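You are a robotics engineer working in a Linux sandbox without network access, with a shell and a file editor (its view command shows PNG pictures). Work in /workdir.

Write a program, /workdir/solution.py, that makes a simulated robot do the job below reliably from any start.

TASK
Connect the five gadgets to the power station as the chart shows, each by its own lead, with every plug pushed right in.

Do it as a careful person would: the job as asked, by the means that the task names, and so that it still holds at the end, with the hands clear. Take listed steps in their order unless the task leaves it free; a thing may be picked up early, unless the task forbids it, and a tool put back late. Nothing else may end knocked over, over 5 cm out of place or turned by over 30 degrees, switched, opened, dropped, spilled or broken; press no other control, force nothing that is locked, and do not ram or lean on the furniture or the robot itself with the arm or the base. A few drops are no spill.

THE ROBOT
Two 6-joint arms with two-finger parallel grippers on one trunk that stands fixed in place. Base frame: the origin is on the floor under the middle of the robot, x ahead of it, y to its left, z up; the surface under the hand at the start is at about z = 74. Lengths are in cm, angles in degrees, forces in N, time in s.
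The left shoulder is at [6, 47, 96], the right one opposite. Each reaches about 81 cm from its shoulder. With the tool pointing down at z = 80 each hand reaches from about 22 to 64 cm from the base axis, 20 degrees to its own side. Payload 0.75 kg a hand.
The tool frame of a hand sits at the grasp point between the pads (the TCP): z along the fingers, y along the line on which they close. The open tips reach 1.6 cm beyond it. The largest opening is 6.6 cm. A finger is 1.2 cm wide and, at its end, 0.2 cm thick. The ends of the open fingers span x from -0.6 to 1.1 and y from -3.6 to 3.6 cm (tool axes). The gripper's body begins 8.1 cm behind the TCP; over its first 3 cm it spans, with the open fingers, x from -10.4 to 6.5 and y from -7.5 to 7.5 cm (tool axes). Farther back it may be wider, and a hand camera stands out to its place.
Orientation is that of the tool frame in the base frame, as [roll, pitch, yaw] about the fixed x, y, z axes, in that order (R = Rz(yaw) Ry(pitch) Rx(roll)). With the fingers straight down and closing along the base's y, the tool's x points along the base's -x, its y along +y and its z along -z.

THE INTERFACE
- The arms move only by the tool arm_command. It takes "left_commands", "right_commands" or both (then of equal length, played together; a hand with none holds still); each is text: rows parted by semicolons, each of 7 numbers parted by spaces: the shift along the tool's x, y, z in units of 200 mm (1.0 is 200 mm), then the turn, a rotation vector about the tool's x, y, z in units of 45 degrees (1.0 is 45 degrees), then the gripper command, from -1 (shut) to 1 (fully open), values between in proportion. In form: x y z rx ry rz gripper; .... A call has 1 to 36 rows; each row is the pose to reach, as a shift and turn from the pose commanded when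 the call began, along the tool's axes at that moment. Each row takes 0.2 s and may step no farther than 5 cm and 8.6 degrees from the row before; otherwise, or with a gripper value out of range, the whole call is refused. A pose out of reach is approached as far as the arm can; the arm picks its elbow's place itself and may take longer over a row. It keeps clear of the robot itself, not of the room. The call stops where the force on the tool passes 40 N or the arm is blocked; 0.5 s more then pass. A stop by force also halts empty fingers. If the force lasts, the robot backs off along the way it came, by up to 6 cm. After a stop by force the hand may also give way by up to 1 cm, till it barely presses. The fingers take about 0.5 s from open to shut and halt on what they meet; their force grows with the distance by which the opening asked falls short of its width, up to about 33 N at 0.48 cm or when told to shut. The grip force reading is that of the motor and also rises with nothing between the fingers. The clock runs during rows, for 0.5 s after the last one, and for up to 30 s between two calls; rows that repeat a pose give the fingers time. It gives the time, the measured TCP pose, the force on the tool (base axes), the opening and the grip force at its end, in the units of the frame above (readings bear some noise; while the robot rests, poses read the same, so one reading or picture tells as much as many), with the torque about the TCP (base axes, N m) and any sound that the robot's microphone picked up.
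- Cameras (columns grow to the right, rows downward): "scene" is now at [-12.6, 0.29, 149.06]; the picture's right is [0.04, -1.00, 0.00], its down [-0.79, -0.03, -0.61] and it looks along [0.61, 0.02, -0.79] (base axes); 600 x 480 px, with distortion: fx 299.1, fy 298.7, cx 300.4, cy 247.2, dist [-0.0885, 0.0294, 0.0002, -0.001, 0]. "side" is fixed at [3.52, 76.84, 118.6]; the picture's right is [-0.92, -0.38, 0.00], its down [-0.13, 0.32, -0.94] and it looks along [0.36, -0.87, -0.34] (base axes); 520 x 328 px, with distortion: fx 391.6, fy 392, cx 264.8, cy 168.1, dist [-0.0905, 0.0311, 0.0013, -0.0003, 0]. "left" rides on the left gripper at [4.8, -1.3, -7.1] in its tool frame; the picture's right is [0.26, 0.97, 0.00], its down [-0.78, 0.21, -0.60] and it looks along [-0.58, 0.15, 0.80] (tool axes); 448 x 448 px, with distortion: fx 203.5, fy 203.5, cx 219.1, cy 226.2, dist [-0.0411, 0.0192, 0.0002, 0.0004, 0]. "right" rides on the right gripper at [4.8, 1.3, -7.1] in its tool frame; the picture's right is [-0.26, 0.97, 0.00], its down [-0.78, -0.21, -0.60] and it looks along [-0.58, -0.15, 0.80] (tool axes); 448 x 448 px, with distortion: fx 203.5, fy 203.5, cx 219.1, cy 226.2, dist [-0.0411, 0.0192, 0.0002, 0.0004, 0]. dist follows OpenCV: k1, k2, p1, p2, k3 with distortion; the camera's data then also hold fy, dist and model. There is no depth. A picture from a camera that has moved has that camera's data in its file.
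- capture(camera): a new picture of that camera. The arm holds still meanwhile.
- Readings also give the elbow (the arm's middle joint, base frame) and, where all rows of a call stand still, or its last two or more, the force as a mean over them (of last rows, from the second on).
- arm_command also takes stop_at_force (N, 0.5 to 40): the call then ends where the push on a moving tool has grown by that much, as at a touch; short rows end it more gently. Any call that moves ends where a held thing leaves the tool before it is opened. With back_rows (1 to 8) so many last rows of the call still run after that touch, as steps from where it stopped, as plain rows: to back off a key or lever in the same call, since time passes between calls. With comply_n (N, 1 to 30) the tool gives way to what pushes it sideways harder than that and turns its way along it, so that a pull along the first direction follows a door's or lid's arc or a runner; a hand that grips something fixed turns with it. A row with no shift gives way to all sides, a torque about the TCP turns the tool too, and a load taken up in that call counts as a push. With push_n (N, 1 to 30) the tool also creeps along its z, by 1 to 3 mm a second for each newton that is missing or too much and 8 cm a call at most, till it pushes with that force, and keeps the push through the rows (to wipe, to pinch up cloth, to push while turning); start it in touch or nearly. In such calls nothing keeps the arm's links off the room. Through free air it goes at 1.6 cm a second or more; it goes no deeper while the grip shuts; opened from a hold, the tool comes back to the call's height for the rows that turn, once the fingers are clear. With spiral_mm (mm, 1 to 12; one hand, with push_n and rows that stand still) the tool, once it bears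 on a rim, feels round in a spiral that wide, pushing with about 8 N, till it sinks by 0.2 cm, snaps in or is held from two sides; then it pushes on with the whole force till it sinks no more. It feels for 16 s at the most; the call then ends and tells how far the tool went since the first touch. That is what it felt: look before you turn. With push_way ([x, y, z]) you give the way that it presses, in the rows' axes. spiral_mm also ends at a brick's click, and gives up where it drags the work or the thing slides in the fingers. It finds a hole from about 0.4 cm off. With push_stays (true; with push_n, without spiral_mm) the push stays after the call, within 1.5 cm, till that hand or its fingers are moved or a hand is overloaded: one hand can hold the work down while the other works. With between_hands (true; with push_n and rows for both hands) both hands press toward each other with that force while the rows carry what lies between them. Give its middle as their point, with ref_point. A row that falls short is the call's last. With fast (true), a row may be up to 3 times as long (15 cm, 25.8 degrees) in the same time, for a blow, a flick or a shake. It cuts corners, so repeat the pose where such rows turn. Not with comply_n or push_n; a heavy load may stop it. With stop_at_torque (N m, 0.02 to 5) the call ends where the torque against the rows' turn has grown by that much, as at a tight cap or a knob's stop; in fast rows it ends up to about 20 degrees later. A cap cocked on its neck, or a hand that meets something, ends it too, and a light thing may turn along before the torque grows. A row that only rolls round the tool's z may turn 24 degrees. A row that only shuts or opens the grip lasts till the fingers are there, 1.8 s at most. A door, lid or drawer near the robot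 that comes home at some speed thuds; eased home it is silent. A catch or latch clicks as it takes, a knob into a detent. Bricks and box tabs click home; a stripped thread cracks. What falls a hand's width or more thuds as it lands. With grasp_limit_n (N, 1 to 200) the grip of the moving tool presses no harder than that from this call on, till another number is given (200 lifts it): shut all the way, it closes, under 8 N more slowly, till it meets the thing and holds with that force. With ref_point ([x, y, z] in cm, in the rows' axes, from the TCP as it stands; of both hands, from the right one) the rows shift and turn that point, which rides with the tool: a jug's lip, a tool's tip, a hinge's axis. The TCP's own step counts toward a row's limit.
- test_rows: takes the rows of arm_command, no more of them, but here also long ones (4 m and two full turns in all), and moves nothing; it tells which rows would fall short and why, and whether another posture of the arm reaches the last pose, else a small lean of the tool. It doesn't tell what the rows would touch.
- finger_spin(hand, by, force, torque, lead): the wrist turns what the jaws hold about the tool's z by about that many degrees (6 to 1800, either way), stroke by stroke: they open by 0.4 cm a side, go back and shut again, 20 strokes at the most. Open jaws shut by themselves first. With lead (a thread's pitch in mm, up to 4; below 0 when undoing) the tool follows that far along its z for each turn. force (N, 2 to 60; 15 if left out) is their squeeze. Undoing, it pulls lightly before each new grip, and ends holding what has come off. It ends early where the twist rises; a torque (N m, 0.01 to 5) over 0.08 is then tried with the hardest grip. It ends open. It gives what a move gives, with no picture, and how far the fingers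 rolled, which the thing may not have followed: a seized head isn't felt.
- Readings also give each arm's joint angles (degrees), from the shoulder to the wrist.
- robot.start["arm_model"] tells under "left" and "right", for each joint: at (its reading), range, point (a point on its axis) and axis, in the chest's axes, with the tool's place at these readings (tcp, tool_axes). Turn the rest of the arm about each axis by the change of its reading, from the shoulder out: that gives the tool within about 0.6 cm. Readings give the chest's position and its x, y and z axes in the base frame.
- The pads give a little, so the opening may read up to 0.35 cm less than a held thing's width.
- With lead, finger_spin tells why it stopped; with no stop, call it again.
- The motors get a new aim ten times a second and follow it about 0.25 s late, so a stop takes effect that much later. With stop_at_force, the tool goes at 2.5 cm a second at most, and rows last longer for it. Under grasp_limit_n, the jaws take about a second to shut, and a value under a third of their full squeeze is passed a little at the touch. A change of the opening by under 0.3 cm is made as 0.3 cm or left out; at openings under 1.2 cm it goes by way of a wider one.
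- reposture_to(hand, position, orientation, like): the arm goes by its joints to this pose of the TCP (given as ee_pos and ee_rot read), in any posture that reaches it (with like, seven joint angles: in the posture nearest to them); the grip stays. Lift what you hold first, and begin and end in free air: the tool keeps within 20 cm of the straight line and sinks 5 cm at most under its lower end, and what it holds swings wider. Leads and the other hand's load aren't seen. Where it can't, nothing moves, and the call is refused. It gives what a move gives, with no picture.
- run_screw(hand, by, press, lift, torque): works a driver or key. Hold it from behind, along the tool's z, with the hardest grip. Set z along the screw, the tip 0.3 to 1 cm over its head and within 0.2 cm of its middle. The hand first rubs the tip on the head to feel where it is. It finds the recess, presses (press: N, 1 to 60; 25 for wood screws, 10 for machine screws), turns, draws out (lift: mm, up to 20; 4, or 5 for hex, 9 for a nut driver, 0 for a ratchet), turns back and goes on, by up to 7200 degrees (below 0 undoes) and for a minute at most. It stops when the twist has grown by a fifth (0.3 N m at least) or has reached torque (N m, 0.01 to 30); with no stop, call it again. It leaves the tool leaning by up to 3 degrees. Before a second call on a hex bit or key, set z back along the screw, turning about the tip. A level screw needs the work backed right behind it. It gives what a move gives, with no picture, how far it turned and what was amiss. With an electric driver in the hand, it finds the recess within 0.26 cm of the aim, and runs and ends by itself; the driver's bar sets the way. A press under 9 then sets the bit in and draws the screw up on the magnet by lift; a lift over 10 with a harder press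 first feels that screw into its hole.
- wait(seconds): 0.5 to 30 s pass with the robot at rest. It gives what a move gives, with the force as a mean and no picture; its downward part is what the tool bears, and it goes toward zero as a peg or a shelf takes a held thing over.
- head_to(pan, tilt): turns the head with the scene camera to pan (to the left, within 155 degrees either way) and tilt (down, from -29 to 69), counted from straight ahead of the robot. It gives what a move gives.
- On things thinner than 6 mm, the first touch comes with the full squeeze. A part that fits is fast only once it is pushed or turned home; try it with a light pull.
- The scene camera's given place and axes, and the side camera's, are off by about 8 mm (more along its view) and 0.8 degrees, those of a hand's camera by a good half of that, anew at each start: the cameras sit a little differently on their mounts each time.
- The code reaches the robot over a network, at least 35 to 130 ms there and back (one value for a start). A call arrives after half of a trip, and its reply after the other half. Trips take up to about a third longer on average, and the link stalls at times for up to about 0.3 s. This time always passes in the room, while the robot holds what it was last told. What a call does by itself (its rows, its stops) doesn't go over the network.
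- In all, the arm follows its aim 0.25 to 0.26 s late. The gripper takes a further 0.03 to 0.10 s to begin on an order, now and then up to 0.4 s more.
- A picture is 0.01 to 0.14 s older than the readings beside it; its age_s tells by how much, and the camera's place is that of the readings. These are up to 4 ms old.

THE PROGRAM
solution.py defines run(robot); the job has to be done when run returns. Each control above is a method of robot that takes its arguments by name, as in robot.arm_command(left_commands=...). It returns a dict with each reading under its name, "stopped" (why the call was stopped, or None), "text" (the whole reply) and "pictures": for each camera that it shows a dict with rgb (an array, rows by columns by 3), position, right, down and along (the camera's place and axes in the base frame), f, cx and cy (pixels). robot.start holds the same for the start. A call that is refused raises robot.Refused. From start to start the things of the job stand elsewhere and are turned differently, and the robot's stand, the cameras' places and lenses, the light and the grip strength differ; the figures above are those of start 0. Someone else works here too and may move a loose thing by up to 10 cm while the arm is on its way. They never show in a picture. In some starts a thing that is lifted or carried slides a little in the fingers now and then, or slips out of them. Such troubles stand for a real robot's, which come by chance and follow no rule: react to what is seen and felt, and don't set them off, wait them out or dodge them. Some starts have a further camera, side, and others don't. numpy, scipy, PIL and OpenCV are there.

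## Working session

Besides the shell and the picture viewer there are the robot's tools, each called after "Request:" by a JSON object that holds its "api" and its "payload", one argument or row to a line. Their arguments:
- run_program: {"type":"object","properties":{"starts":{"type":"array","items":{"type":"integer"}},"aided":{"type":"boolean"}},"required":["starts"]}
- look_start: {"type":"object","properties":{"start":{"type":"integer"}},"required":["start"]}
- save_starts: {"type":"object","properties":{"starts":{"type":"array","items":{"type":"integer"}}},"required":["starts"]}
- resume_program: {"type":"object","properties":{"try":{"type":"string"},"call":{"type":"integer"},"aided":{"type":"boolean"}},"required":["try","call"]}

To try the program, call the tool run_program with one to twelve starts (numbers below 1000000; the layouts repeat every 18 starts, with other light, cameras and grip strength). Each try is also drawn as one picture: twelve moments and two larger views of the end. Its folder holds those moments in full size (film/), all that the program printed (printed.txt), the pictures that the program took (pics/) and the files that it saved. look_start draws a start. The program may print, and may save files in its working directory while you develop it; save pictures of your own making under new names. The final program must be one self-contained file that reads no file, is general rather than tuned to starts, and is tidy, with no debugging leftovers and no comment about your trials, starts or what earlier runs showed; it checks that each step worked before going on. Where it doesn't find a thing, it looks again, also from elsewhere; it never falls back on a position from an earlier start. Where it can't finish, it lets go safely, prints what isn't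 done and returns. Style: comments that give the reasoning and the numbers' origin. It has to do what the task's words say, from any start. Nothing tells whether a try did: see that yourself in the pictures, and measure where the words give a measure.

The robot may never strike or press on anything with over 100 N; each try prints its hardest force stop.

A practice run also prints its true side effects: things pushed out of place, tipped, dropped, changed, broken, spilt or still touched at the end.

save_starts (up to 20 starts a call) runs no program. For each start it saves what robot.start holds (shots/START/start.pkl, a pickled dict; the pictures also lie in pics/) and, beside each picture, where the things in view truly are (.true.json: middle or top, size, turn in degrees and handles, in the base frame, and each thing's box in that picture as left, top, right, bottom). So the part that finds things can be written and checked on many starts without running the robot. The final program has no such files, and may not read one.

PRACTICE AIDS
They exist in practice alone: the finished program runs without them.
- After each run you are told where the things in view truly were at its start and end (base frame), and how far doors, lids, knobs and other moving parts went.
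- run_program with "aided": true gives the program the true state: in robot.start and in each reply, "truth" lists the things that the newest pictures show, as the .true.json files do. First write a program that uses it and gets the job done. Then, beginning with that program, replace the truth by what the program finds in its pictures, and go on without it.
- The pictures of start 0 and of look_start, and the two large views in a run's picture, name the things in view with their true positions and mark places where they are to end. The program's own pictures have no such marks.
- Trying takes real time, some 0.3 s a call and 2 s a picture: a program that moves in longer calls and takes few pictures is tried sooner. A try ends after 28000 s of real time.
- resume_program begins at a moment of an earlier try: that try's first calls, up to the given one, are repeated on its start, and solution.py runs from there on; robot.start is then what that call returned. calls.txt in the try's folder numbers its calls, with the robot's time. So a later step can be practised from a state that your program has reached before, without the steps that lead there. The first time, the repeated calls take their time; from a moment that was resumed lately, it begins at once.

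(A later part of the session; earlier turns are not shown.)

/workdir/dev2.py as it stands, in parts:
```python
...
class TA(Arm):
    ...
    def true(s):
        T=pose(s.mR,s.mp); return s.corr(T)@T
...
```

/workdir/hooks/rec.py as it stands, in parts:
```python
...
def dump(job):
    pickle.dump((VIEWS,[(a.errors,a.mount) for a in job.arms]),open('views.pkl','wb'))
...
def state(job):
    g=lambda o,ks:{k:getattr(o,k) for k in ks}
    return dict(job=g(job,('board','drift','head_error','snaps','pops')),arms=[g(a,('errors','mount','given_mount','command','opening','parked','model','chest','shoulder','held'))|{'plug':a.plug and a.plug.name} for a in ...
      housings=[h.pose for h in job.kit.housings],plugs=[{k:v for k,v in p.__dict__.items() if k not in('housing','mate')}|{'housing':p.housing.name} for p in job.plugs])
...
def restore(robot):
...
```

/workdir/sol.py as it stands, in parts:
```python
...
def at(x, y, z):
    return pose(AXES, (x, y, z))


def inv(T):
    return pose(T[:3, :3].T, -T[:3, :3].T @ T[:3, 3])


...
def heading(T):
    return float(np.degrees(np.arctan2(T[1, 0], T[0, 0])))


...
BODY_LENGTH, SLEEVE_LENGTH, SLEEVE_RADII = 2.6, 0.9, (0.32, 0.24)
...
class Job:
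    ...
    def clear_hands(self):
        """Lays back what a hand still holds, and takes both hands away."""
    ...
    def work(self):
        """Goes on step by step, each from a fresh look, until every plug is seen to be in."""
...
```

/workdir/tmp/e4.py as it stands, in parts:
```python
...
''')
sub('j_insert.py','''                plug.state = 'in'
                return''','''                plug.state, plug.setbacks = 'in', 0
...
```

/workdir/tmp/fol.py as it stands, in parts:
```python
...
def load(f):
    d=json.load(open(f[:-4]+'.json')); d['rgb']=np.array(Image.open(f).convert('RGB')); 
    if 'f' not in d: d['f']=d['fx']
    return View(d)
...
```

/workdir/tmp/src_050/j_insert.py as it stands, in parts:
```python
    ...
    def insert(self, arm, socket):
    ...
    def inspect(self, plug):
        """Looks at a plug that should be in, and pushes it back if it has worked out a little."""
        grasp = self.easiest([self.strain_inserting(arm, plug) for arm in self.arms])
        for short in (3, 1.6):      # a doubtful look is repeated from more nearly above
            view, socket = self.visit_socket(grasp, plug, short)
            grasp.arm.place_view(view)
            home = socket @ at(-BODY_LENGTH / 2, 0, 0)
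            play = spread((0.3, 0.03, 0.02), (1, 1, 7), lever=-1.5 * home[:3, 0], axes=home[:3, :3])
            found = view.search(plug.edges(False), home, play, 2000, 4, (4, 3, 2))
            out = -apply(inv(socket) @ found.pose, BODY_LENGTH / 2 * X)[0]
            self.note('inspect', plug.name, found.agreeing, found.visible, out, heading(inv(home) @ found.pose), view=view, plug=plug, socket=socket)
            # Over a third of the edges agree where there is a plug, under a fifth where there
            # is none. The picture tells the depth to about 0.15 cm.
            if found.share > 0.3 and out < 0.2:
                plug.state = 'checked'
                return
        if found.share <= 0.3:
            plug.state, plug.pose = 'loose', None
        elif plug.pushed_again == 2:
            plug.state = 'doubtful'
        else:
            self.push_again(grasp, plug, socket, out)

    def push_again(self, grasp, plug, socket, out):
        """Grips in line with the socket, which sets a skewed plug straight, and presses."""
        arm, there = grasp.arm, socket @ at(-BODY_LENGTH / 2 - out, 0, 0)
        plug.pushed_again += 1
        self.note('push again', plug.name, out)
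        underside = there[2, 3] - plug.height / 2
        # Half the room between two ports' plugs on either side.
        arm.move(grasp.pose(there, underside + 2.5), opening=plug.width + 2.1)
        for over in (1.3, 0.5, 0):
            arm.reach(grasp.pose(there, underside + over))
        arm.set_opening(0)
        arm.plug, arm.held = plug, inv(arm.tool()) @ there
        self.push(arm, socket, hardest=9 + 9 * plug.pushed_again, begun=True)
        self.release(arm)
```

Request:
{"api": "run_program", "payload": {
  "starts": [12600,12601,12602,12604,12607,12608,12609,12610,12611,12613,12614,12617]
}}

```text
start 12600: the program ran to its end; ended at 1052 s after 765 calls; force stops 2, the hardest at 40 N; side effects: none; picture: runs/050_start12600/film.png
truly, at the start (base frame, cm): red charging lead middle [27.2, -15.5, 75.1]; red wide plug middle [38.6, -12.6, 75.3], turned -90.0 degrees; red small plug middle [38.6, -18.4, 75.5], turned -90.0 degrees; yellow charging lead middle [27.2, 25.0, 75.1]; yellow wide plug middle [38.6, 27.9, 75.3], turned -90.0 degrees; yellow small plug middle [38.5, 22.1, 75.3], turned -90.0 degrees; black charging lead middle [27.2, 11.5, 75.1]; black wide plug middle [38.6, 14.4, 75.3], turned -90.0 degrees; black small plug middle [38.6, 8.6, 75.5], turned -90.0 degrees; white charging lead middle [27.2, -29.0, 75.1]; white wide plug middle [38.6, -26.1, 75.3], turned -90.0 degrees; white small plug middle [38.5, -31.9, 75.3], turned -90.0 degrees; purple charging lead middle [27.2, -2.0, 75.1]; purple wide plug middle [38.6, 0.9, 75.3], turned -90.0 degrees; purple small plug middle [38.5, -4.9, 75.3], turned -90.0 degrees; alarm clock middle [54.3, 18.0, 78.8], turned -90.0 degrees
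truly, at the end (base frame, cm): red charging lead middle [37.4, -4.6, 76.2]; red wide plug middle [44.4, 8.5, 78.1], turned -86.0 degrees; red small plug middle [49.5, -15.0, 77.1], turned -91.0 degrees; yellow charging lead middle [40.0, 17.4, 76.4]; yellow wide plug middle [44.5, 4.8, 78.1], turned -90.0 degrees; yellow small plug middle [49.9, 28.5, 77.1], turned -89.0 degrees; black charging lead middle [37.4, -12.4, 76.3]; black wide plug middle [44.5, 1.0, 78.1], turned -90.0 degrees; black small plug middle [48.9, -24.4, 77.1], turned -91.0 degrees; white charging lead middle [39.9, 9.6, 77.6]; white wide plug middle [44.4, -2.7, 78.1], turned -91.0 degrees; white small plug middle [50.9, 18.1, 77.1], turned -89.0 degrees; purple charging lead middle [36.2, -20.2, 75.9]; purple wide plug middle [44.5, -6.7, 78.0], turned -87.0 degrees; purple small plug middle [45.4, -34.0, 77.1], turned -90.0 degrees; battery pack middle [51.8, -34.0, 76.9], turned -90.0 degrees
bs~ ps~ pw rs rw~ rw bs~ bw bs yw ys ww~ ps ww~ ww ws~ ws
real 1553 sim 1052.1 calls 765 home 10

start 12601: the program ran to its end; ended at 1125 s after 794 calls; force stops 7, the hardest at 40 N; side effects: none; picture: runs/050_start12601/film.png
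truly, at the start (base frame, cm): red charging lead middle [33.8, -9.2, 75.1]; red wide plug middle [45.2, -6.4, 75.3], turned -90.0 degrees; red small plug middle [45.2, -12.2, 75.5], turned -90.0 degrees; yellow charging lead middle [34.0, 31.2, 75.1]; yellow wide plug middle [45.5, 34.1, 75.3], turned -90.0 degrees; yellow small plug middle [45.3, 28.3, 75.3], turned -90.0 degrees; black charging lead middle [34.0, 17.8, 75.1]; black wide plug middle [45.4, 20.6, 75.3], turned -90.0 degrees; black small plug middle [45.4, 14.8, 75.5], turned -90.0 degrees; white charging lead middle [33.7, -22.7, 75.1]; white wide plug middle [45.1, -19.9, 75.3], turned -90.0 degrees; white small plug middle [45.0, -25.7, 75.3], turned -90.0 degrees; purple charging lead middle [33.9, 4.2, 75.1]; purple wide plug middle [45.3, 7.1, 75.3], turned -90.0 degrees; purple small plug middle [45.1, 1.3, 75.3], turned -90.0 degrees; charging board middle [44.4, 4.2, 76.0], turned -90.0 degrees
truly, at the end (base frame, cm): red charging lead middle [44.1, 1.9, 76.2]; red wide plug middle [51.3, 14.9, 78.1], turned -90.0 degrees; red small plug middle [56.1, -8.9, 77.1], turned -92.0 degrees; yellow charging lead middle [46.8, 23.6, 76.4]; yellow wide plug middle [51.2, 11.1, 78.1], turned -91.0 degrees; yellow small plug middle [56.7, 34.6, 77.1], turned -89.0 degrees; black charging lead middle [44.2, -7.3, 76.4]; black wide plug middle [51.2, 7.2, 78.1], turned -87.0 degrees; black small plug middle [55.3, -18.1, 77.1], turned -93.0 degrees; white charging lead middle [46.1, 15.3, 77.6]; white wide plug middle [51.2, 3.5, 78.1], turned -91.0 degrees; white small plug middle [57.7, 24.1, 77.1], turned -90.0 degrees; purple charging lead middle [44.5, -13.3, 76.1]; purple wide plug middle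 [51.2, -0.3, 78.1], turned -90.0 degrees; purple small plug middle [51.9, -27.8, 77.1], turned -91.0 degrees; battery pack middle [58.3, -27.9, 76.9], turned -91.0 degrees
[592] regrip purple small plug 1.5
bs~ ps~ pw rs rw~ rw bs~ bw bs yw ys ww~ ps~ ps ww~ ww ws~ ws
real 1714 sim 1124.8 calls 794 home 10

start 12602: the program ran to its end; ended at 1079 s after 763 calls; force stops 2, the hardest at 40 N; side effects: none; picture: runs/050_start12602/film.png
truly, at the start (base frame, cm): red charging lead middle [27.2, -20.5, 75.1]; red wide plug middle [38.6, -17.6, 75.3], turned -90.0 degrees; red small plug middle [38.6, -23.4, 75.5], turned -90.0 degrees; yellow charging lead middle [27.2, 20.0, 75.1]; yellow wide plug middle [38.6, 22.9, 75.3], turned -90.0 degrees; yellow small plug middle [38.5, 17.1, 75.3], turned -90.0 degrees; black charging lead middle [27.2, 6.5, 75.1]; black wide plug middle [38.6, 9.4, 75.3], turned -90.0 degrees; black small plug middle [38.6, 3.6, 75.5], turned -90.0 degrees; white charging lead middle [27.2, -34.0, 75.1]; white wide plug middle [38.6, -31.1, 75.3], turned -90.0 degrees; white small plug middle [38.5, -36.9, 75.3], turned -90.0 degrees; purple charging lead middle [27.2, -7.0, 75.1]; purple wide plug middle [38.6, -4.1, 75.3], turned -90.0 degrees; purple small plug middle [38.5, -9.9, 75.3], turned -90.0 degrees; charging board middle [37.7, -7.0, 76.0], turned -90.0 degrees
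truly, at the end (base frame, cm): red charging lead middle [37.5, -9.4, 76.2]; red wide plug middle [44.5, 3.7, 78.1], turned -90.0 degrees; red small plug middle [49.5, -20.0, 77.1], turned -91.0 degrees; yellow charging lead middle [40.0, 12.5, 76.4]; yellow wide plug middle [44.5, -0.1, 78.1], turned -91.0 degrees; yellow small plug middle [49.9, 23.5, 77.1], turned -89.0 degrees; black charging lead middle [37.4, -17.4, 76.4]; black wide plug middle [44.5, -4.0, 78.1], turned -89.0 degrees; black small plug middle [48.9, -29.4, 77.1], turned -91.0 degrees; white charging lead middle [40.2, 4.7, 77.7]; white wide plug middle [44.5, -7.7, 78.1], turned -91.0 degrees; white small plug middle [50.9, 13.1, 77.1], turned -90.0 degrees; purple charging lead middle [36.2, -25.0, 76.0]; purple wide plug middle [44.5, -11.6, 78.1], turned -89.0 degrees; purple small plug middle [45.4, -39.0, 77.1], turned -90.0 degrees; battery pack middle [51.9, -39.0, 76.9], turned -90.0 degrees
bs~ ps~ pw rs rw~ rw bs~ bw bs yw ys ww~ ps ww~ ww ws~ ws
real 1593 sim 1079.5 calls 763 home 10

start 12604: the program ran to its end; ended at 1098 s after 766 calls; force stops 6, the hardest at 40 N; side effects: none; picture: runs/050_start12604/film.png
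truly, at the start (base frame, cm): red charging lead middle [32.2, -15.5, 75.1]; red wide plug middle [43.6, -12.6, 75.3], turned -90.0 degrees; red small plug middle [43.6, -18.4, 75.5], turned -90.0 degrees; yellow charging lead middle [32.2, 25.0, 75.1]; yellow wide plug middle [43.6, 27.9, 75.3], turned -90.0 degrees; yellow small plug middle [43.5, 22.1, 75.3], turned -90.0 degrees; black charging lead middle [32.2, 11.5, 75.1]; black wide plug middle [43.6, 14.4, 75.3], turned -90.0 degrees; black small plug middle [43.6, 8.6, 75.5], turned -90.0 degrees; white charging lead middle [32.2, -29.0, 75.1]; white wide plug middle [43.6, -26.1, 75.3], turned -90.0 degrees; white small plug middle [43.5, -31.9, 75.3], turned -90.0 degrees; purple charging lead middle [32.2, -2.0, 75.1]; purple wide plug middle [43.6, 0.9, 75.3], turned -90.0 degrees; purple small plug middle [43.5, -4.9, 75.3], turned -90.0 degrees; charging board middle [42.7, -2.0, 76.0], turned -90.0 degrees
truly, at the end (base frame, cm): red charging lead middle [42.4, -4.6, 76.2]; red wide plug middle [49.4, 8.5, 78.0], turned -86.0 degrees; red small plug middle [54.4, -15.0, 77.1], turned -91.0 degrees; yellow charging lead middle [44.9, 17.6, 76.4]; yellow wide plug middle [49.4, 5.0, 78.1], turned -95.0 degrees; yellow small plug middle [54.9, 28.5, 77.1], turned -89.0 degrees; black charging lead middle [42.4, -12.5, 76.3]; black wide plug middle [49.5, 1.0, 78.1], turned -89.0 degrees; black small plug middle [53.9, -24.4, 77.1], turned -91.0 degrees; white charging lead middle [45.5, 10.1, 77.7]; white wide plug middle [49.5, -2.6, 78.1], turned -94.0 degrees; white small plug middle [55.9, 18.1, 77.1], turned -90.0 degrees; purple charging lead middle [41.3, -20.0, 76.0]; purple wide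 plug middle [49.5, -6.6, 78.1], turned -90.0 degrees; purple small plug middle [50.4, -34.0, 77.1], turned -90.0 degrees; battery pack middle [56.8, -34.0, 76.9], turned -90.0 degrees
bs~ ps~ pw rs rw~ rw bs~ bs~ bw bs yw ys ww~ ps ww ws~ ws
real 1640 sim 1097.7 calls 766 home 10

start 12607: the program ran to its end; ended at 1050 s after 742 calls; force stops 1, the hardest at 40 N; side effects: none; picture: runs/050_start12607/film.png
truly, at the start (base frame, cm): red charging lead middle [27.9, -9.9, 75.1]; red wide plug middle [39.3, -7.1, 75.3], turned -90.0 degrees; red small plug middle [39.3, -12.8, 75.5], turned -90.0 degrees; yellow charging lead middle [28.2, 30.6, 75.1]; yellow wide plug middle [39.6, 33.4, 75.3], turned -90.0 degrees; yellow small plug middle [39.4, 27.7, 75.3], turned -90.0 degrees; black charging lead middle [28.1, 17.1, 75.1]; black wide plug middle [39.5, 19.9, 75.3], turned -90.0 degrees; black small plug middle [39.5, 14.2, 75.5], turned -90.0 degrees; white charging lead middle [27.8, -23.4, 75.1]; white wide plug middle [39.2, -20.6, 75.3], turned -90.0 degrees; white small plug middle [39.1, -26.3, 75.3], turned -90.0 degrees; purple charging lead middle [28.0, 3.6, 75.1]; purple wide plug middle [39.4, 6.4, 75.3], turned -90.0 degrees; purple small plug middle [39.2, 0.7, 75.3], turned -90.0 degrees; charging board middle [38.5, 3.6, 76.0], turned -90.0 degrees
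truly, at the end (base frame, cm): red charging lead middle [38.2, 1.3, 76.2]; red wide plug middle [45.4, 14.2, 78.1], turned -90.0 degrees; red small plug middle [50.2, -9.4, 77.1], turned -92.0 degrees; yellow charging lead middle [40.8, 23.1, 76.4]; yellow wide plug middle [45.3, 10.5, 78.1], turned -93.0 degrees; yellow small plug middle [50.8, 34.0, 77.1], turned -88.0 degrees; black charging lead middle [38.2, -6.8, 76.4]; black wide plug middle [45.3, 6.6, 78.1], turned -90.0 degrees; black small plug middle [49.6, -18.9, 77.1], turned -91.0 degrees; white charging lead middle [41.1, 15.5, 77.8]; white wide plug middle [45.3, 2.8, 78.1], turned -91.0 degrees; white small plug middle [51.8, 23.6, 77.1], turned -90.0 degrees; purple charging lead middle [36.9, -14.5, 75.9]; purple wide plug middle [45.3, -1.1, 78.0], turned -89.0 degrees; purple small plug middle [46.0, -28.5, 77.1], turned -91.0 degrees; travel speaker middle [55.0, 34.0, 78.6], turned -90.0 degrees
bs~ ps~ pw rs rw bs~ bw bs yw ys ww~ ps ww~ ww ws~ ws
real 1537 sim 1050.1 calls 742 home 10

start 12608: the program ran to its end; ended at 1106 s after 780 calls; force stops 0; side effects: none; picture: runs/050_start12608/film.png
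truly, at the start (base frame, cm): red charging lead middle [28.2, -14.5, 75.1]; red wide plug middle [39.6, -11.7, 75.3], turned -90.0 degrees; red small plug middle [39.6, -17.5, 75.5], turned -91.0 degrees; yellow charging lead middle [28.5, 26.0, 75.1]; yellow wide plug middle [40.0, 28.8, 75.3], turned -90.0 degrees; yellow small plug middle [39.8, 23.0, 75.3], turned -91.0 degrees; black charging lead middle [28.4, 12.5, 75.1]; black wide plug middle [39.8, 15.3, 75.3], turned -90.0 degrees; black small plug middle [39.8, 9.5, 75.5], turned -91.0 degrees; white charging lead middle [28.0, -28.0, 75.1]; white wide plug middle [39.5, -25.2, 75.3], turned -90.0 degrees; white small plug middle [39.3, -31.0, 75.3], turned -91.0 degrees; purple charging lead middle [28.3, -1.0, 75.1]; purple wide plug middle [39.7, 1.8, 75.3], turned -90.0 degrees; purple small plug middle [39.5, -4.0, 75.3], turned -91.0 degrees; mini fan middle [54.6, -14.2, 80.0], turned -91.0 degrees
truly, at the end (base frame, cm): red charging lead middle [38.6, -3.6, 76.2]; red wide plug middle [45.7, 9.5, 78.1], turned -90.0 degrees; red small plug middle [50.5, -14.2, 77.1], turned -91.0 degrees; yellow charging lead middle [41.3, 18.3, 76.4]; yellow wide plug middle [45.7, 5.7, 78.1], turned -91.0 degrees; yellow small plug middle [51.3, 29.3, 77.1], turned -90.0 degrees; black charging lead middle [38.4, -11.7, 76.3]; black wide plug middle [45.6, 1.8, 78.1], turned -88.0 degrees; black small plug middle [49.8, -23.7, 77.1], turned -92.0 degrees; white charging lead middle [41.6, 10.9, 77.8]; white wide plug middle [45.6, -1.9, 78.1], turned -91.0 degrees; white small plug middle [52.1, 18.9, 77.1], turned -90.0 degrees; purple charging lead middle [37.2, -19.1, 76.0]; purple wide plug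 middle [45.6, -5.8, 78.1], turned -90.0 degrees; purple small plug middle [46.2, -33.1, 77.1], turned -91.0 degrees; battery pack middle [52.6, -33.2, 76.9], turned -91.0 degrees
bs~ ps~ pw rs rw~ rw bs~ bs~ bw bs yw ys ww~ ps ww~ ww ws~ ws
real 1682 sim 1105.7 calls 780 home 10

start 12609: the program ran to its end; ended at 1194 s after 839 calls; force stops 0; side effects: none; picture: runs/050_start12609/film.png
truly, at the start (base frame, cm): red charging lead middle [28.8, -19.1, 75.1]; red wide plug middle [40.2, -16.2, 75.3], turned -90.0 degrees; red small plug middle [40.2, -22.0, 75.5], turned -90.0 degrees; yellow charging lead middle [29.0, 21.4, 75.1]; yellow wide plug middle [40.4, 24.3, 75.3], turned -90.0 degrees; yellow small plug middle [40.2, 18.5, 75.3], turned -90.0 degrees; black charging lead middle [28.9, 7.9, 75.1]; black wide plug middle [40.3, 10.8, 75.3], turned -90.0 degrees; black small plug middle [40.3, 5.0, 75.5], turned -90.0 degrees; white charging lead middle [28.8, -32.6, 75.1]; white wide plug middle [40.2, -29.7, 75.3], turned -90.0 degrees; white small plug middle [40.0, -35.5, 75.3], turned -90.0 degrees; purple charging lead middle [28.9, -5.6, 75.1]; purple wide plug middle [40.3, -2.7, 75.3], turned -90.0 degrees; purple small plug middle [40.1, -8.5, 75.3], turned -90.0 degrees; power station middle [52.8, -2.7, 79.1], turned -90.0 degrees
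truly, at the end (base frame, cm): red charging lead middle [39.2, -8.0, 76.2]; red wide plug middle [46.3, 5.0, 78.1], turned -89.0 degrees; red small plug middle [51.2, -18.6, 77.1], turned -91.0 degrees; yellow charging lead middle [41.8, 13.8, 76.4]; yellow wide plug middle [46.3, 1.3, 78.1], turned -92.0 degrees; yellow small plug middle [51.7, 24.8, 77.1], turned -89.0 degrees; black charging lead middle [39.1, -16.1, 76.4]; black wide plug middle [46.2, -2.6, 78.1], turned -89.0 degrees; black small plug middle [50.5, -28.1, 77.1], turned -92.0 degrees; white charging lead middle [41.7, 6.3, 77.7]; white wide plug middle [46.2, -6.2, 78.1], turned -96.0 degrees; white small plug middle [52.7, 14.3, 77.1], turned -90.0 degrees; purple charging lead middle [37.8, -23.6, 76.0]; purple wide plug middle [46.2, -10.2, 78.1], turned -90.0 degrees; purple small plug middle [46.9, -37.6, 77.1], turned -92.0 degrees; battery pack middle [53.4, -37.7, 76.9], turned -90.0 degrees
[656] regrip white wide plug 2.23
[758] result white small plug missed
[783] result white small plug missed
bs~ ps~ pw rs rw~ rw bs~ bs~ bw~ bw bs yw ys ww~ ps ww ws~ ws
real 1822 sim 1194.0 calls 839 home 10

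start 12610: the program ran to its end; ended at 1149 s after 825 calls; force stops 6, the hardest at 40 N; side effects: none; picture: runs/050_start12610/film.png
truly, at the start (base frame, cm): red charging lead middle [28.5, -14.0, 75.1]; red wide plug middle [39.9, -10.9, 75.3], turned -89.0 degrees; red small plug middle [40.0, -16.7, 75.5], turned -89.0 degrees; yellow charging lead middle [27.9, 26.5, 75.1]; yellow wide plug middle [39.2, 29.6, 75.3], turned -89.0 degrees; yellow small plug middle [39.2, 23.8, 75.3], turned -89.0 degrees; black charging lead middle [28.1, 13.0, 75.1]; black wide plug middle [39.4, 16.1, 75.3], turned -89.0 degrees; black small plug middle [39.6, 10.3, 75.5], turned -89.0 degrees; white charging lead middle [28.8, -27.5, 75.1]; white wide plug middle [40.1, -24.4, 75.3], turned -89.0 degrees; white small plug middle [40.1, -30.2, 75.3], turned -89.0 degrees; purple charging lead middle [28.3, -0.5, 75.1]; purple wide plug middle [39.7, 2.6, 75.3], turned -89.0 degrees; purple small plug middle [39.6, -3.2, 75.3], turned -89.0 degrees; charging board middle [38.8, -0.3, 76.0], turned -89.0 degrees
truly, at the end (base frame, cm): red charging lead middle [38.7, -2.8, 76.2]; red wide plug middle [45.5, 10.3, 78.1], turned -89.0 degrees; red small plug middle [50.9, -13.1, 77.1], turned -90.0 degrees; yellow charging lead middle [40.8, 19.1, 76.4]; yellow wide plug middle [45.6, 6.6, 78.1], turned -91.0 degrees; yellow small plug middle [50.5, 30.4, 77.1], turned -87.0 degrees; black charging lead middle [38.7, -10.9, 76.4]; black wide plug middle [45.6, 2.7, 78.1], turned -88.0 degrees; black small plug middle [50.4, -22.7, 77.1], turned -90.0 degrees; white charging lead middle [41.4, 11.6, 77.7]; white wide plug middle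 [45.7, -1.0, 78.1], turned -91.0 degrees; white small plug middle [51.7, 19.9, 77.1], turned -89.0 degrees; purple charging lead middle [37.6, -18.6, 75.9]; purple wide plug middle [45.7, -5.0, 78.0], turned -86.0 degrees; purple small plug middle [47.0, -32.3, 77.1], turned -89.0 degrees; travel speaker middle [54.7, 30.5, 78.6], turned -89.0 degrees
[618] result purple small plug missed
[675] regrip white wide plug 2.34
[712] result white wide plug stuck
bs~ ps~ pw rs rw~ rw bs~ bs~ bw bs yw ys ww~ ps ww ws~ ws
real 1735 sim 1148.7 calls 825 home 10

start 12611: the program ran to its end; ended at 1079 s after 758 calls; force stops 2, the hardest at 40 N; side effects: none; picture: runs/050_start12611/film.png
truly, at the start (base frame, cm): red charging lead middle [27.2, -20.5, 75.1]; red wide plug middle [38.6, -17.6, 75.3], turned -90.0 degrees; red small plug middle [38.6, -23.4, 75.5], turned -90.0 degrees; yellow charging lead middle [27.2, 20.0, 75.1]; yellow wide plug middle [38.6, 22.9, 75.3], turned -90.0 degrees; yellow small plug middle [38.5, 17.1, 75.3], turned -90.0 degrees; black charging lead middle [27.2, 6.5, 75.1]; black wide plug middle [38.6, 9.4, 75.3], turned -90.0 degrees; black small plug middle [38.6, 3.6, 75.5], turned -90.0 degrees; white charging lead middle [27.2, -34.0, 75.1]; white wide plug middle [38.6, -31.1, 75.3], turned -90.0 degrees; white small plug middle [38.5, -36.9, 75.3], turned -90.0 degrees; purple charging lead middle [27.2, -7.0, 75.1]; purple wide plug middle [38.6, -4.1, 75.3], turned -90.0 degrees; purple small plug middle [38.5, -9.9, 75.3], turned -90.0 degrees; power station middle [51.1, -4.0, 79.1], turned -90.0 degrees
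truly, at the end (base frame, cm): red charging lead middle [37.4, -9.5, 76.2]; red wide plug middle [44.5, 3.5, 78.1], turned -87.0 degrees; red small plug middle [49.5, -19.9, 77.1], turned -91.0 degrees; yellow charging lead middle [40.0, 12.5, 76.4]; yellow wide plug middle [44.5, -0.1, 78.1], turned -93.0 degrees; yellow small plug middle [49.9, 23.5, 77.1], turned -89.0 degrees; black charging lead middle [37.4, -17.5, 76.3]; black wide plug middle [44.5, -4.0, 78.1], turned -89.0 degrees; black small plug middle [48.9, -29.4, 77.1], turned -91.0 degrees; white charging lead middle [40.3, 4.8, 77.6]; white wide plug middle [44.5, -7.8, 78.1], turned -90.0 degrees; white small plug middle [50.9, 13.1, 77.0], turned -90.0 degrees; purple charging lead middle [36.1, -24.8, 75.9]; purple wide plug middle [44.5, -11.6, 78.1], turned -90.0 degrees; purple small plug middle [45.3, -38.7, 77.1], turned -97.0 degrees; battery pack middle [51.9, -39.0, 76.9], turned -90.0 degrees
[354] result black wide plug missed
bs~ ps~ pw rs rw~ rw bs~ bw bs yw ys ww~ ps ww ws~ ws
real 1634 sim 1078.6 calls 758 home 10

start 12613: the program ran to its end; ended at 1160 s after 799 calls; force stops 8, the hardest at 40 N; side effects: none; picture: runs/050_start12613/film.png
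truly, at the start (base frame, cm): red charging lead middle [32.2, -10.5, 75.1]; red wide plug middle [43.6, -7.6, 75.3], turned -90.0 degrees; red small plug middle [43.6, -13.4, 75.5], turned -90.0 degrees; yellow charging lead middle [32.2, 30.0, 75.1]; yellow wide plug middle [43.6, 32.9, 75.3], turned -90.0 degrees; yellow small plug middle [43.5, 27.1, 75.3], turned -90.0 degrees; black charging lead middle [32.2, 16.5, 75.1]; black wide plug middle [43.6, 19.4, 75.3], turned -90.0 degrees; black small plug middle [43.6, 13.6, 75.5], turned -90.0 degrees; white charging lead middle [32.2, -24.0, 75.1]; white wide plug middle [43.6, -21.1, 75.3], turned -90.0 degrees; white small plug middle [43.5, -26.9, 75.3], turned -90.0 degrees; purple charging lead middle [32.2, 3.0, 75.1]; purple wide plug middle [43.6, 5.9, 75.3], turned -90.0 degrees; purple small plug middle [43.5, 0.1, 75.3], turned -90.0 degrees; charging board middle [42.7, 3.0, 76.0], turned -90.0 degrees
truly, at the end (base frame, cm): red charging lead middle [42.5, 0.6, 76.2]; red wide plug middle [49.5, 13.7, 78.1], turned -89.0 degrees; red small plug middle [54.5, -10.0, 77.1], turned -91.0 degrees; yellow charging lead middle [45.0, 22.5, 76.4]; yellow wide plug middle [49.5, 10.0, 78.1], turned -93.0 degrees; yellow small plug middle [54.9, 33.5, 77.1], turned -89.0 degrees; black charging lead middle [42.5, -7.3, 76.4]; black wide plug middle [49.5, 6.1, 78.1], turned -90.0 degrees; black small plug middle [53.9, -19.5, 77.1], turned -92.0 degrees; white charging lead middle [45.2, 14.7, 77.7]; white wide plug middle [49.5, 2.3, 78.1], turned -91.0 degrees; white small plug middle [55.9, 23.0, 77.1], turned -90.0 degrees; purple charging lead middle [41.3, -15.1, 76.0]; purple wide plug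 middle [49.5, -1.6, 78.1], turned -89.0 degrees; purple small plug middle [50.4, -29.1, 77.1], turned -90.0 degrees; travel speaker middle [59.1, 33.5, 78.6], turned -90.0 degrees
[464] result yellow wide plug missed
bs~ ps~ pw rs rw~ rw bs~ bw bs yw ys ww~ ps ww~ ww ws~ ws
real 1691 sim 1159.6 calls 799 home 10

start 12614: the program ran to its end; ended at 1068 s after 743 calls; force stops 1, the hardest at 40 N; side effects: none; picture: runs/050_start12614/film.png
truly, at the start (base frame, cm): red charging lead middle [28.4, -15.5, 75.1]; red wide plug middle [39.9, -12.7, 75.3], turned -91.0 degrees; red small plug middle [39.8, -18.5, 75.5], turned -91.0 degrees; yellow charging lead middle [28.9, 25.0, 75.1]; yellow wide plug middle [40.3, 27.8, 75.3], turned -91.0 degrees; yellow small plug middle [40.2, 22.0, 75.3], turned -91.0 degrees; black charging lead middle [28.8, 11.5, 75.1]; black wide plug middle [40.2, 14.3, 75.3], turned -91.0 degrees; black small plug middle [40.1, 8.5, 75.5], turned -91.0 degrees; white charging lead middle [28.3, -29.0, 75.1]; white wide plug middle [39.7, -26.2, 75.3], turned -91.0 degrees; white small plug middle [39.5, -32.0, 75.3], turned -91.0 degrees; purple charging lead middle [28.6, -2.0, 75.1]; purple wide plug middle [40.0, 0.8, 75.3], turned -91.0 degrees; purple small plug middle [39.8, -5.0, 75.3], turned -91.0 degrees; charging board middle [39.1, -2.1, 76.0], turned -91.0 degrees
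truly, at the end (base frame, cm): red charging lead middle [38.9, -4.4, 76.2]; red wide plug middle [46.0, 8.5, 78.1], turned -90.0 degrees; red small plug middle [50.8, -15.3, 77.1], turned -92.0 degrees; yellow charging lead middle [41.6, 17.3, 76.4]; yellow wide plug middle [46.0, 4.7, 78.1], turned -92.0 degrees; yellow small plug middle [51.7, 28.2, 77.1], turned -90.0 degrees; black charging lead middle [38.7, -12.7, 76.4]; black wide plug middle [45.9, 0.8, 78.1], turned -88.0 degrees; black small plug middle [50.1, -24.7, 77.1], turned -92.0 degrees; white charging lead middle [41.9, 9.8, 77.7]; white wide plug middle [45.9, -2.8, 78.1], turned -95.0 degrees; white small plug middle [52.6, 17.8, 77.1], turned -91.0 degrees; purple charging lead middle [37.4, -20.2, 75.9]; purple wide plug middle [45.8, -6.8, 78.0], turned -88.0 degrees; purple small plug middle [46.5, -34.2, 77.1], turned -91.0 degrees; battery pack middle [52.9, -34.3, 76.9], turned -91.0 degrees
bs~ ps~ pw rs rw~ rw bs~ bw bs yw ys ww~ ps ww ws~ ws
real 1629 sim 1068.4 calls 743 home 10

start 12617: the program ran to its end; ended at 1231 s after 821 calls; force stops 2, the hardest at 40 N; side effects: none; picture: runs/050_start12617/film.png
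truly, at the start (base frame, cm): red charging lead middle [32.2, -15.5, 75.1]; red wide plug middle [43.6, -12.6, 75.3], turned -90.0 degrees; red small plug middle [43.6, -18.4, 75.5], turned -90.0 degrees; yellow charging lead middle [32.2, 25.0, 75.1]; yellow wide plug middle [43.6, 27.9, 75.3], turned -90.0 degrees; yellow small plug middle [43.5, 22.1, 75.3], turned -90.0 degrees; black charging lead middle [32.2, 11.5, 75.1]; black wide plug middle [43.6, 14.4, 75.3], turned -90.0 degrees; black small plug middle [43.6, 8.6, 75.5], turned -90.0 degrees; white charging lead middle [32.2, -29.0, 75.1]; white wide plug middle [43.6, -26.1, 75.3], turned -90.0 degrees; white small plug middle [43.5, -31.9, 75.3], turned -90.0 degrees; purple charging lead middle [32.2, -2.0, 75.1]; purple wide plug middle [43.6, 0.9, 75.3], turned -90.0 degrees; purple small plug middle [43.5, -4.9, 75.3], turned -90.0 degrees; charging board middle [42.7, -2.0, 76.0], turned -90.0 degrees
truly, at the end (base frame, cm): red charging lead middle [42.5, -4.5, 76.2]; red wide plug middle [49.5, 8.6, 78.1], turned -90.0 degrees; red small plug middle [54.5, -14.9, 77.1], turned -91.0 degrees; yellow charging lead middle [45.0, 17.4, 76.4]; yellow wide plug middle [49.5, 4.9, 78.1], turned -91.0 degrees; yellow small plug middle [54.9, 28.5, 77.1], turned -89.0 degrees; black charging lead middle [42.4, -12.4, 76.3]; black wide plug middle [49.5, 1.0, 78.1], turned -88.0 degrees; black small plug middle [53.9, -24.4, 77.1], turned -92.0 degrees; white charging lead middle [45.5, 10.2, 77.8]; white wide plug middle [49.5, -2.7, 78.1], turned -92.0 degrees; white small plug middle [55.9, 18.1, 77.1], turned -89.0 degrees; purple charging lead middle [41.1, -20.0, 75.9]; purple wide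 plug middle [49.5, -6.6, 78.0], turned -89.0 degrees; purple small plug middle [50.4, -33.9, 77.1], turned -94.0 degrees; battery pack middle [56.8, -34.0, 76.9], turned -90.0 degrees
[652] result white wide plug wrenched
Setback: the white wide plug did not go into its socket.
[691] regrip white wide plug 2.12
bs~ ps~ pw rs rw~ rw bs~ bs~ bw bs yw ys ww~ ps ww ww ws~ ws
real 1746 sim 1230.7 calls 821 home 10
```

```bash
cd /workdir; for s in 12611 12609 12604; do echo == $s; grep inspect runs/050_start$s/log.txt | cut -c1-100; done; awk '/direct purple small/,/result purple small/' runs/050_start12611/log.txt | grep -E "aim|push|snap|result|stop|socket|held|grip" | cut -c1-170;  awk '/direct white wide/,/result white wide/' runs/050_start12609/log.txt | grep -E "aim|push|snap|result|stop|socket|held|grip" | cut -c1-170
```

```text
== 12611
[734] inspect red wide plug 47 52 0.02 2.89
[737] inspect red small plug 28 42 0.03 -2.42
[739] inspect yellow wide plug 37 51 -0.06 -2.9
[742] inspect yellow small plug 45 51 -0.06 -0.88
[745] inspect black wide plug 39 52 0.02 0.37
[747] inspect black small plug 26 42 -0.01 -2.48
[749] inspect white wide plug 39 45 0.05 0.0
[752] inspect white small plug 45 45 0.03 0.05
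[755] inspect purple wide plug 37 52 0.04 -0.43
[757] inspect purple small plug 45 50 0.08 -9.1
== 12609
[815] inspect red wide plug 45 52 0.07 0.66
[818] inspect red small plug 27 42 0.01 -2.03
[821] inspect yellow wide plug 36 52 -0.03 -2.84
[823] inspect yellow small plug 42 51 -0.05 -0.64
[826] inspect black wide plug 31 51 0.03 0.9
[828] inspect black small plug 19 42 -0.01 -2.37
[830] inspect white wide plug 34 44 0.16 -6.14
[833] inspect white small plug 35 45 0.03 -0.3
[836] inspect purple wide plug 38 51 0.04 0.42
[838] inspect purple small plug 46 50 -0.04 -3.42
== 12604
[742] inspect red wide plug 45 52 0.08 4.05
[745] inspect red small plug 32 42 0.09 -2.99
[748] inspect yellow wide plug 37 51 0.01 -6.99
[750] inspect yellow small plug 41 50 -0.06 -0.28
[752] inspect black wide plug 35 50 0.05 1.02
[755] inspect black small plug 29 42 -0.02 -2.51
[757] inspect white wide plug 39 44 0.03 -4.05
[760] inspect white small plug 44 44 0.0 -0.65
[763] inspect purple wide plug 40 51 0.02 -0.14
[765] inspect purple small plug 46 49 -0.1 -1.33
[564] socket 35 50 [-0.02  0.19  0.17  0.   -0.07  0.2 ] [0.05 0.02 0.06]
[580] grip 0.08 0.05 0.05 1.29 1.22
[582] held 24 28 36 0.89 [ 0.02 -0.11  0.01 -0.11 -0.03 -0.06]
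[586] socket 13 18 [ 0.23  0.06  0.03 -0.04 -0.2  -0.05] [0.08 0.03 0.04]
[586] held 22 29 37 1.5 [ 0.   -0.    0.   -0.01 -0.12  0.08]
[588] socket 11 15 [ 0.25  0.05  0.04 -0.04 -0.22 -0.04] [0.07 0.03 0.04]
[588] held 16 26 34 2.53 [ 0.   -0.    0.   -0.01 -0.05 -0.17]
[590] socket 10 13 [ 0.25  0.09  0.04  0.01 -0.22  0.02] [0.07 0.03 0.04]
[590] held 18 29 34 2.44 [-0.   -0.01  0.   -0.   -0.04 -0.24]
[596] aim purple small plug 0 -0.06 [  9.1  -31.86   2.17] 1.18
[597] push 0 [0.02 0.02 0.02] [ 0.13  0.09 -0.01]
[598] push 2 [0.16 0.03 0.01] [-0.06 -0.12  0.04]
[599] push 4 [ 0.26 -0.    0.01] [ 0.15 -0.19  0.51]
[600] push 6 [ 0.31  0.   -0.  ] [ 0.14 -0.21  0.21]
[601] push 8 [ 0.47  0.04 -0.  ] [-0.26 -0.13 -0.11]
[602] heard: snap
[602] push 15 [0.68 0.06 0.04] [-0.16  0.27  0.01]
[604] result purple small plug home
[633] socket 70 79 [-0.03  0.05 -0.08  0.02  0.14 -0.15] [0.02 0.01 0.02]
[656] regrip white wide plug 2.23 1.69 0.52
[658] grip 0.26 0.23 0.24 2.23 1.58
[660] held 14 11 38 19.44 [ 0.1  -0.01 -0.   -0.   -0.01 -0.08]
[664] socket 33 35 [ 0.13 -0.04 -0.1  -0.   -0.19 -0.31] [0.06 0.02 0.03]
[664] held 21 28 39 3.8 [ 0.01 -0.03  0.    0.    0.   -0.38]
[666] socket 28 31 [ 0.12 -0.03 -0.11  0.05 -0.14 -0.33] [0.05 0.02 0.03]
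[666] held 23 27 31 3.98 [ 0.01 -0.04  0.   -0.   -0.01 -0.41]
[668] socket 28 31 [ 0.05  0.02 -0.1   0.21 -0.02  0.5 ] [0.04 0.01 0.02]
[668] held 22 26 31 4.11 [ 0.   -0.04  0.    0.   -0.02 -0.48]
[675] aim white wide plug 0 -0.06 [ 8.   -0.78  3.03] 1.58
[676] push 0 [ 0.01 -0.   -0.03] [ 0.22 -0.33 -0.24]
[677] push 2 [ 0.09 -0.   -0.04] [ 0.21 -0.13 -0.04]
[678] push 4 [ 0.2   0.02 -0.06] [-0.18 -0.15  0.06]
[679] push 6 [ 0.23  0.03 -0.05] [-0.19 -0.05  0.16]
[680] push 8 [ 0.25  0.01 -0.05] [ 0.02 -0.23 -0.08]
[681] push 15 [ 0.47 -0.01 -0.07] [-0.2   0.05  0.46]
[682] heard: snap
[682] push 18 [ 0.83 -0.04 -0.05] [-0.18  0.24 -0.24]
[684] result white wide plug home
```

```bash
cd /workdir && cat runs/050_*/log.txt | grep inspect | awk '{a=$NF; if (a<0) a=-a; if (a>3.9) print}' | cut -c1-80; cat hooks/again.py hooks/pop.py; grep CK runs/050_start12609/log.txt | tail -3;  python3 - <<'E'
import json,glob
t=json.load(open(glob.glob('/workdir/shots/0/pics/*scene*.true.json')[0])); t=t if isinstance(t,list) else t['things']
print([x for x in t if 'red wide' in x['name']])
E
```

```text
[744] inspect red small plug 28 42 0.12 -4.05
[742] inspect red wide plug 45 52 0.08 4.05
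[748] inspect yellow wide plug 37 51 0.01 -6.99
[757] inspect white wide plug 39 44 0.03 -4.05
[724] inspect yellow wide plug 32 52 0.04 -4.52
[830] inspect white wide plug 34 44 0.16 -6.14
[807] inspect yellow wide plug 29 51 0.01 -5.6
[757] inspect purple small plug 45 50 0.08 -9.1
[781] inspect yellow wide plug 32 51 -0.03 -5.22
[725] inspect yellow wide plug 32 51 0.02 -4.24
[734] inspect white wide plug 38 44 0.11 -4.49
[820] inspect purple small plug 46 51 -0.03 -5.24

def run(robot):
    job=restore(robot)[0]
    job.survey()
    for p in job.plugs:
        grasp = job.easiest([job.strain_inserting(arm, p) for arm in job.arms])
        view,socket=job.visit_socket(grasp,p,1.6)
        job.push_again(grasp,p,socket,0.25)
    job.survey()
    for p in job.plugs: job.inspect(p)
    job.clear_hands(); dump(job); print([p.state for p in job.plugs])
def run(robot):
    job,st=restore(robot)
    P={p.name[0]+p.name.split()[1][0]:p for p in job.plugs}
    plug=P['ps']; job.survey(); job.find(plug); arm=job.arms[1]
    job.pick(arm,plug,15)
    job.call('head_to',pan=-20,tilt=55)
    T=arm.tool(); ims=[]
    def snap():
        v=job.picture('scene'); ims.append(v.rgb)
        try: ims.append(job.picture('side').rgb)
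        except Exception as e: pass
        ims.append(job.picture('right').rgb)
    snap()
    for y in (0,-5,-10,-14,-18,-22,-26,-29):
        arm.move(at(0,y,7.5-T[2,3])@T,pace=2); snap(); print(y,job.pops,arm.force)
    pickle.dump(ims,open('ims.pkl','wb'))
[708] CK {}
[810] CK {}
[838] CK {}
[{'name': 'red wide plug', 'centre': [38.6, -12.6, 75.3], 'size': [1.7, 0.9, 4.4], 'yaw': -90.0, 'tilt': 90, 'foot_top_z': [74.9, 75.8], 'box': [347, 262, 352, 275]}]
```

```bash
cd /workdir && cat > tmp/e3.py <<'E'
import sys; sys.path.insert(0,'tmp'); from ed import sub
sub('j_insert.py','''            # Over a third of the edges agree where there is a plug, under a fifth where there
            # is none. The picture tells the depth to about 0.15 cm.
            if found.share > 0.3 and out < 0.2:
''','''            # Over a third of the edges agree where there is a plug, under a fifth where there
            # is none. The picture tells the depth to about 0.15 cm. A cord that has pulled its
            # plug 5 degrees askew has also levered it out by nearly 0.1 cm.
            askew = abs(heading(inv(home) @ found.pose)) > 5 and not plug.pushed_again
            if found.share > 0.3 and out < 0.2 and not askew:
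''')
sub('j_insert.py','there = grasp.arm, socket @ at(-BODY_LENGTH / 2 - out, 0, 0)','there = grasp.arm, socket @ at(-BODY_LENGTH / 2 - max(out, 0), 0, 0)')
E
python3 tmp/e3.py; cat > hooks/insp.py <<'E'

def run(robot):
    job=restore(robot)[0]
    for p in job.plugs: p.state='in'
    try:
        job.work(); job.clear_hands()
    finally:
        dump(job); print([p.state[0] for p in job.plugs])
E
python3 tmp/mkres.py 050_start12609 838 rec insp
```

```text
(no output)
```

Request:
{"api": "resume_program", "payload": {
  "try": "050_start12609",
  "call": 838
}}

```text
start 12609: the program ran to its end; ended at 1290 s after 57 calls; force stops 1, the hardest at 40 N; side effects: none; picture: runs/051_start12609/film.png
truly, at the start (base frame, cm): red charging lead middle [28.8, -19.1, 75.1]; red wide plug middle [40.2, -16.2, 75.3], turned -90.0 degrees; red small plug middle [40.2, -22.0, 75.5], turned -90.0 degrees; yellow charging lead middle [29.0, 21.4, 75.1]; yellow wide plug middle [40.4, 24.3, 75.3], turned -90.0 degrees; yellow small plug middle [40.2, 18.5, 75.3], turned -90.0 degrees; black charging lead middle [28.9, 7.9, 75.1]; black wide plug middle [40.3, 10.8, 75.3], turned -90.0 degrees; black small plug middle [40.3, 5.0, 75.5], turned -90.0 degrees; white charging lead middle [28.8, -32.6, 75.1]; white wide plug middle [40.2, -29.7, 75.3], turned -90.0 degrees; white small plug middle [40.0, -35.5, 75.3], turned -90.0 degrees; purple charging lead middle [28.9, -5.6, 75.1]; purple wide plug middle [40.3, -2.7, 75.3], turned -90.0 degrees; purple small plug middle [40.1, -8.5, 75.3], turned -90.0 degrees; power station middle [52.8, -2.7, 79.1], turned -90.0 degrees
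truly, at the end (base frame, cm): red charging lead middle [39.2, -8.0, 76.2]; red wide plug middle [46.3, 5.0, 78.1], turned -89.0 degrees; red small plug middle [51.2, -18.5, 77.1], turned -91.0 degrees; yellow charging lead middle [41.8, 13.9, 76.4]; yellow wide plug middle [46.3, 1.3, 78.1], turned -92.0 degrees; yellow small plug middle [51.7, 24.8, 77.1], turned -89.0 degrees; black charging lead middle [39.1, -16.1, 76.3]; black wide plug middle [46.3, -2.6, 78.1], turned -89.0 degrees; black small plug middle [50.6, -28.1, 77.1], turned -92.0 degrees; white charging lead middle [41.8, 6.1, 77.7]; white wide plug middle [46.3, -6.3, 78.0], turned -90.0 degrees; white small plug middle [52.7, 14.4, 77.1], turned -90.0 degrees; purple charging lead middle [37.9, -23.6, 76.0]; purple wide plug middle [46.2, -10.2, 78.1], turned -90.0 degrees; purple small plug middle [46.9, -37.6, 77.1], turned -92.0 degrees; battery pack middle [53.4, -37.7, 76.9], turned -90.0 degrees
[861] push again white wide plug 0.18
[879] result white wide plug stuck
['c', 'c', 'c', 'c', 'c', 'c', 'c', 'c', 'c', 'c']
```

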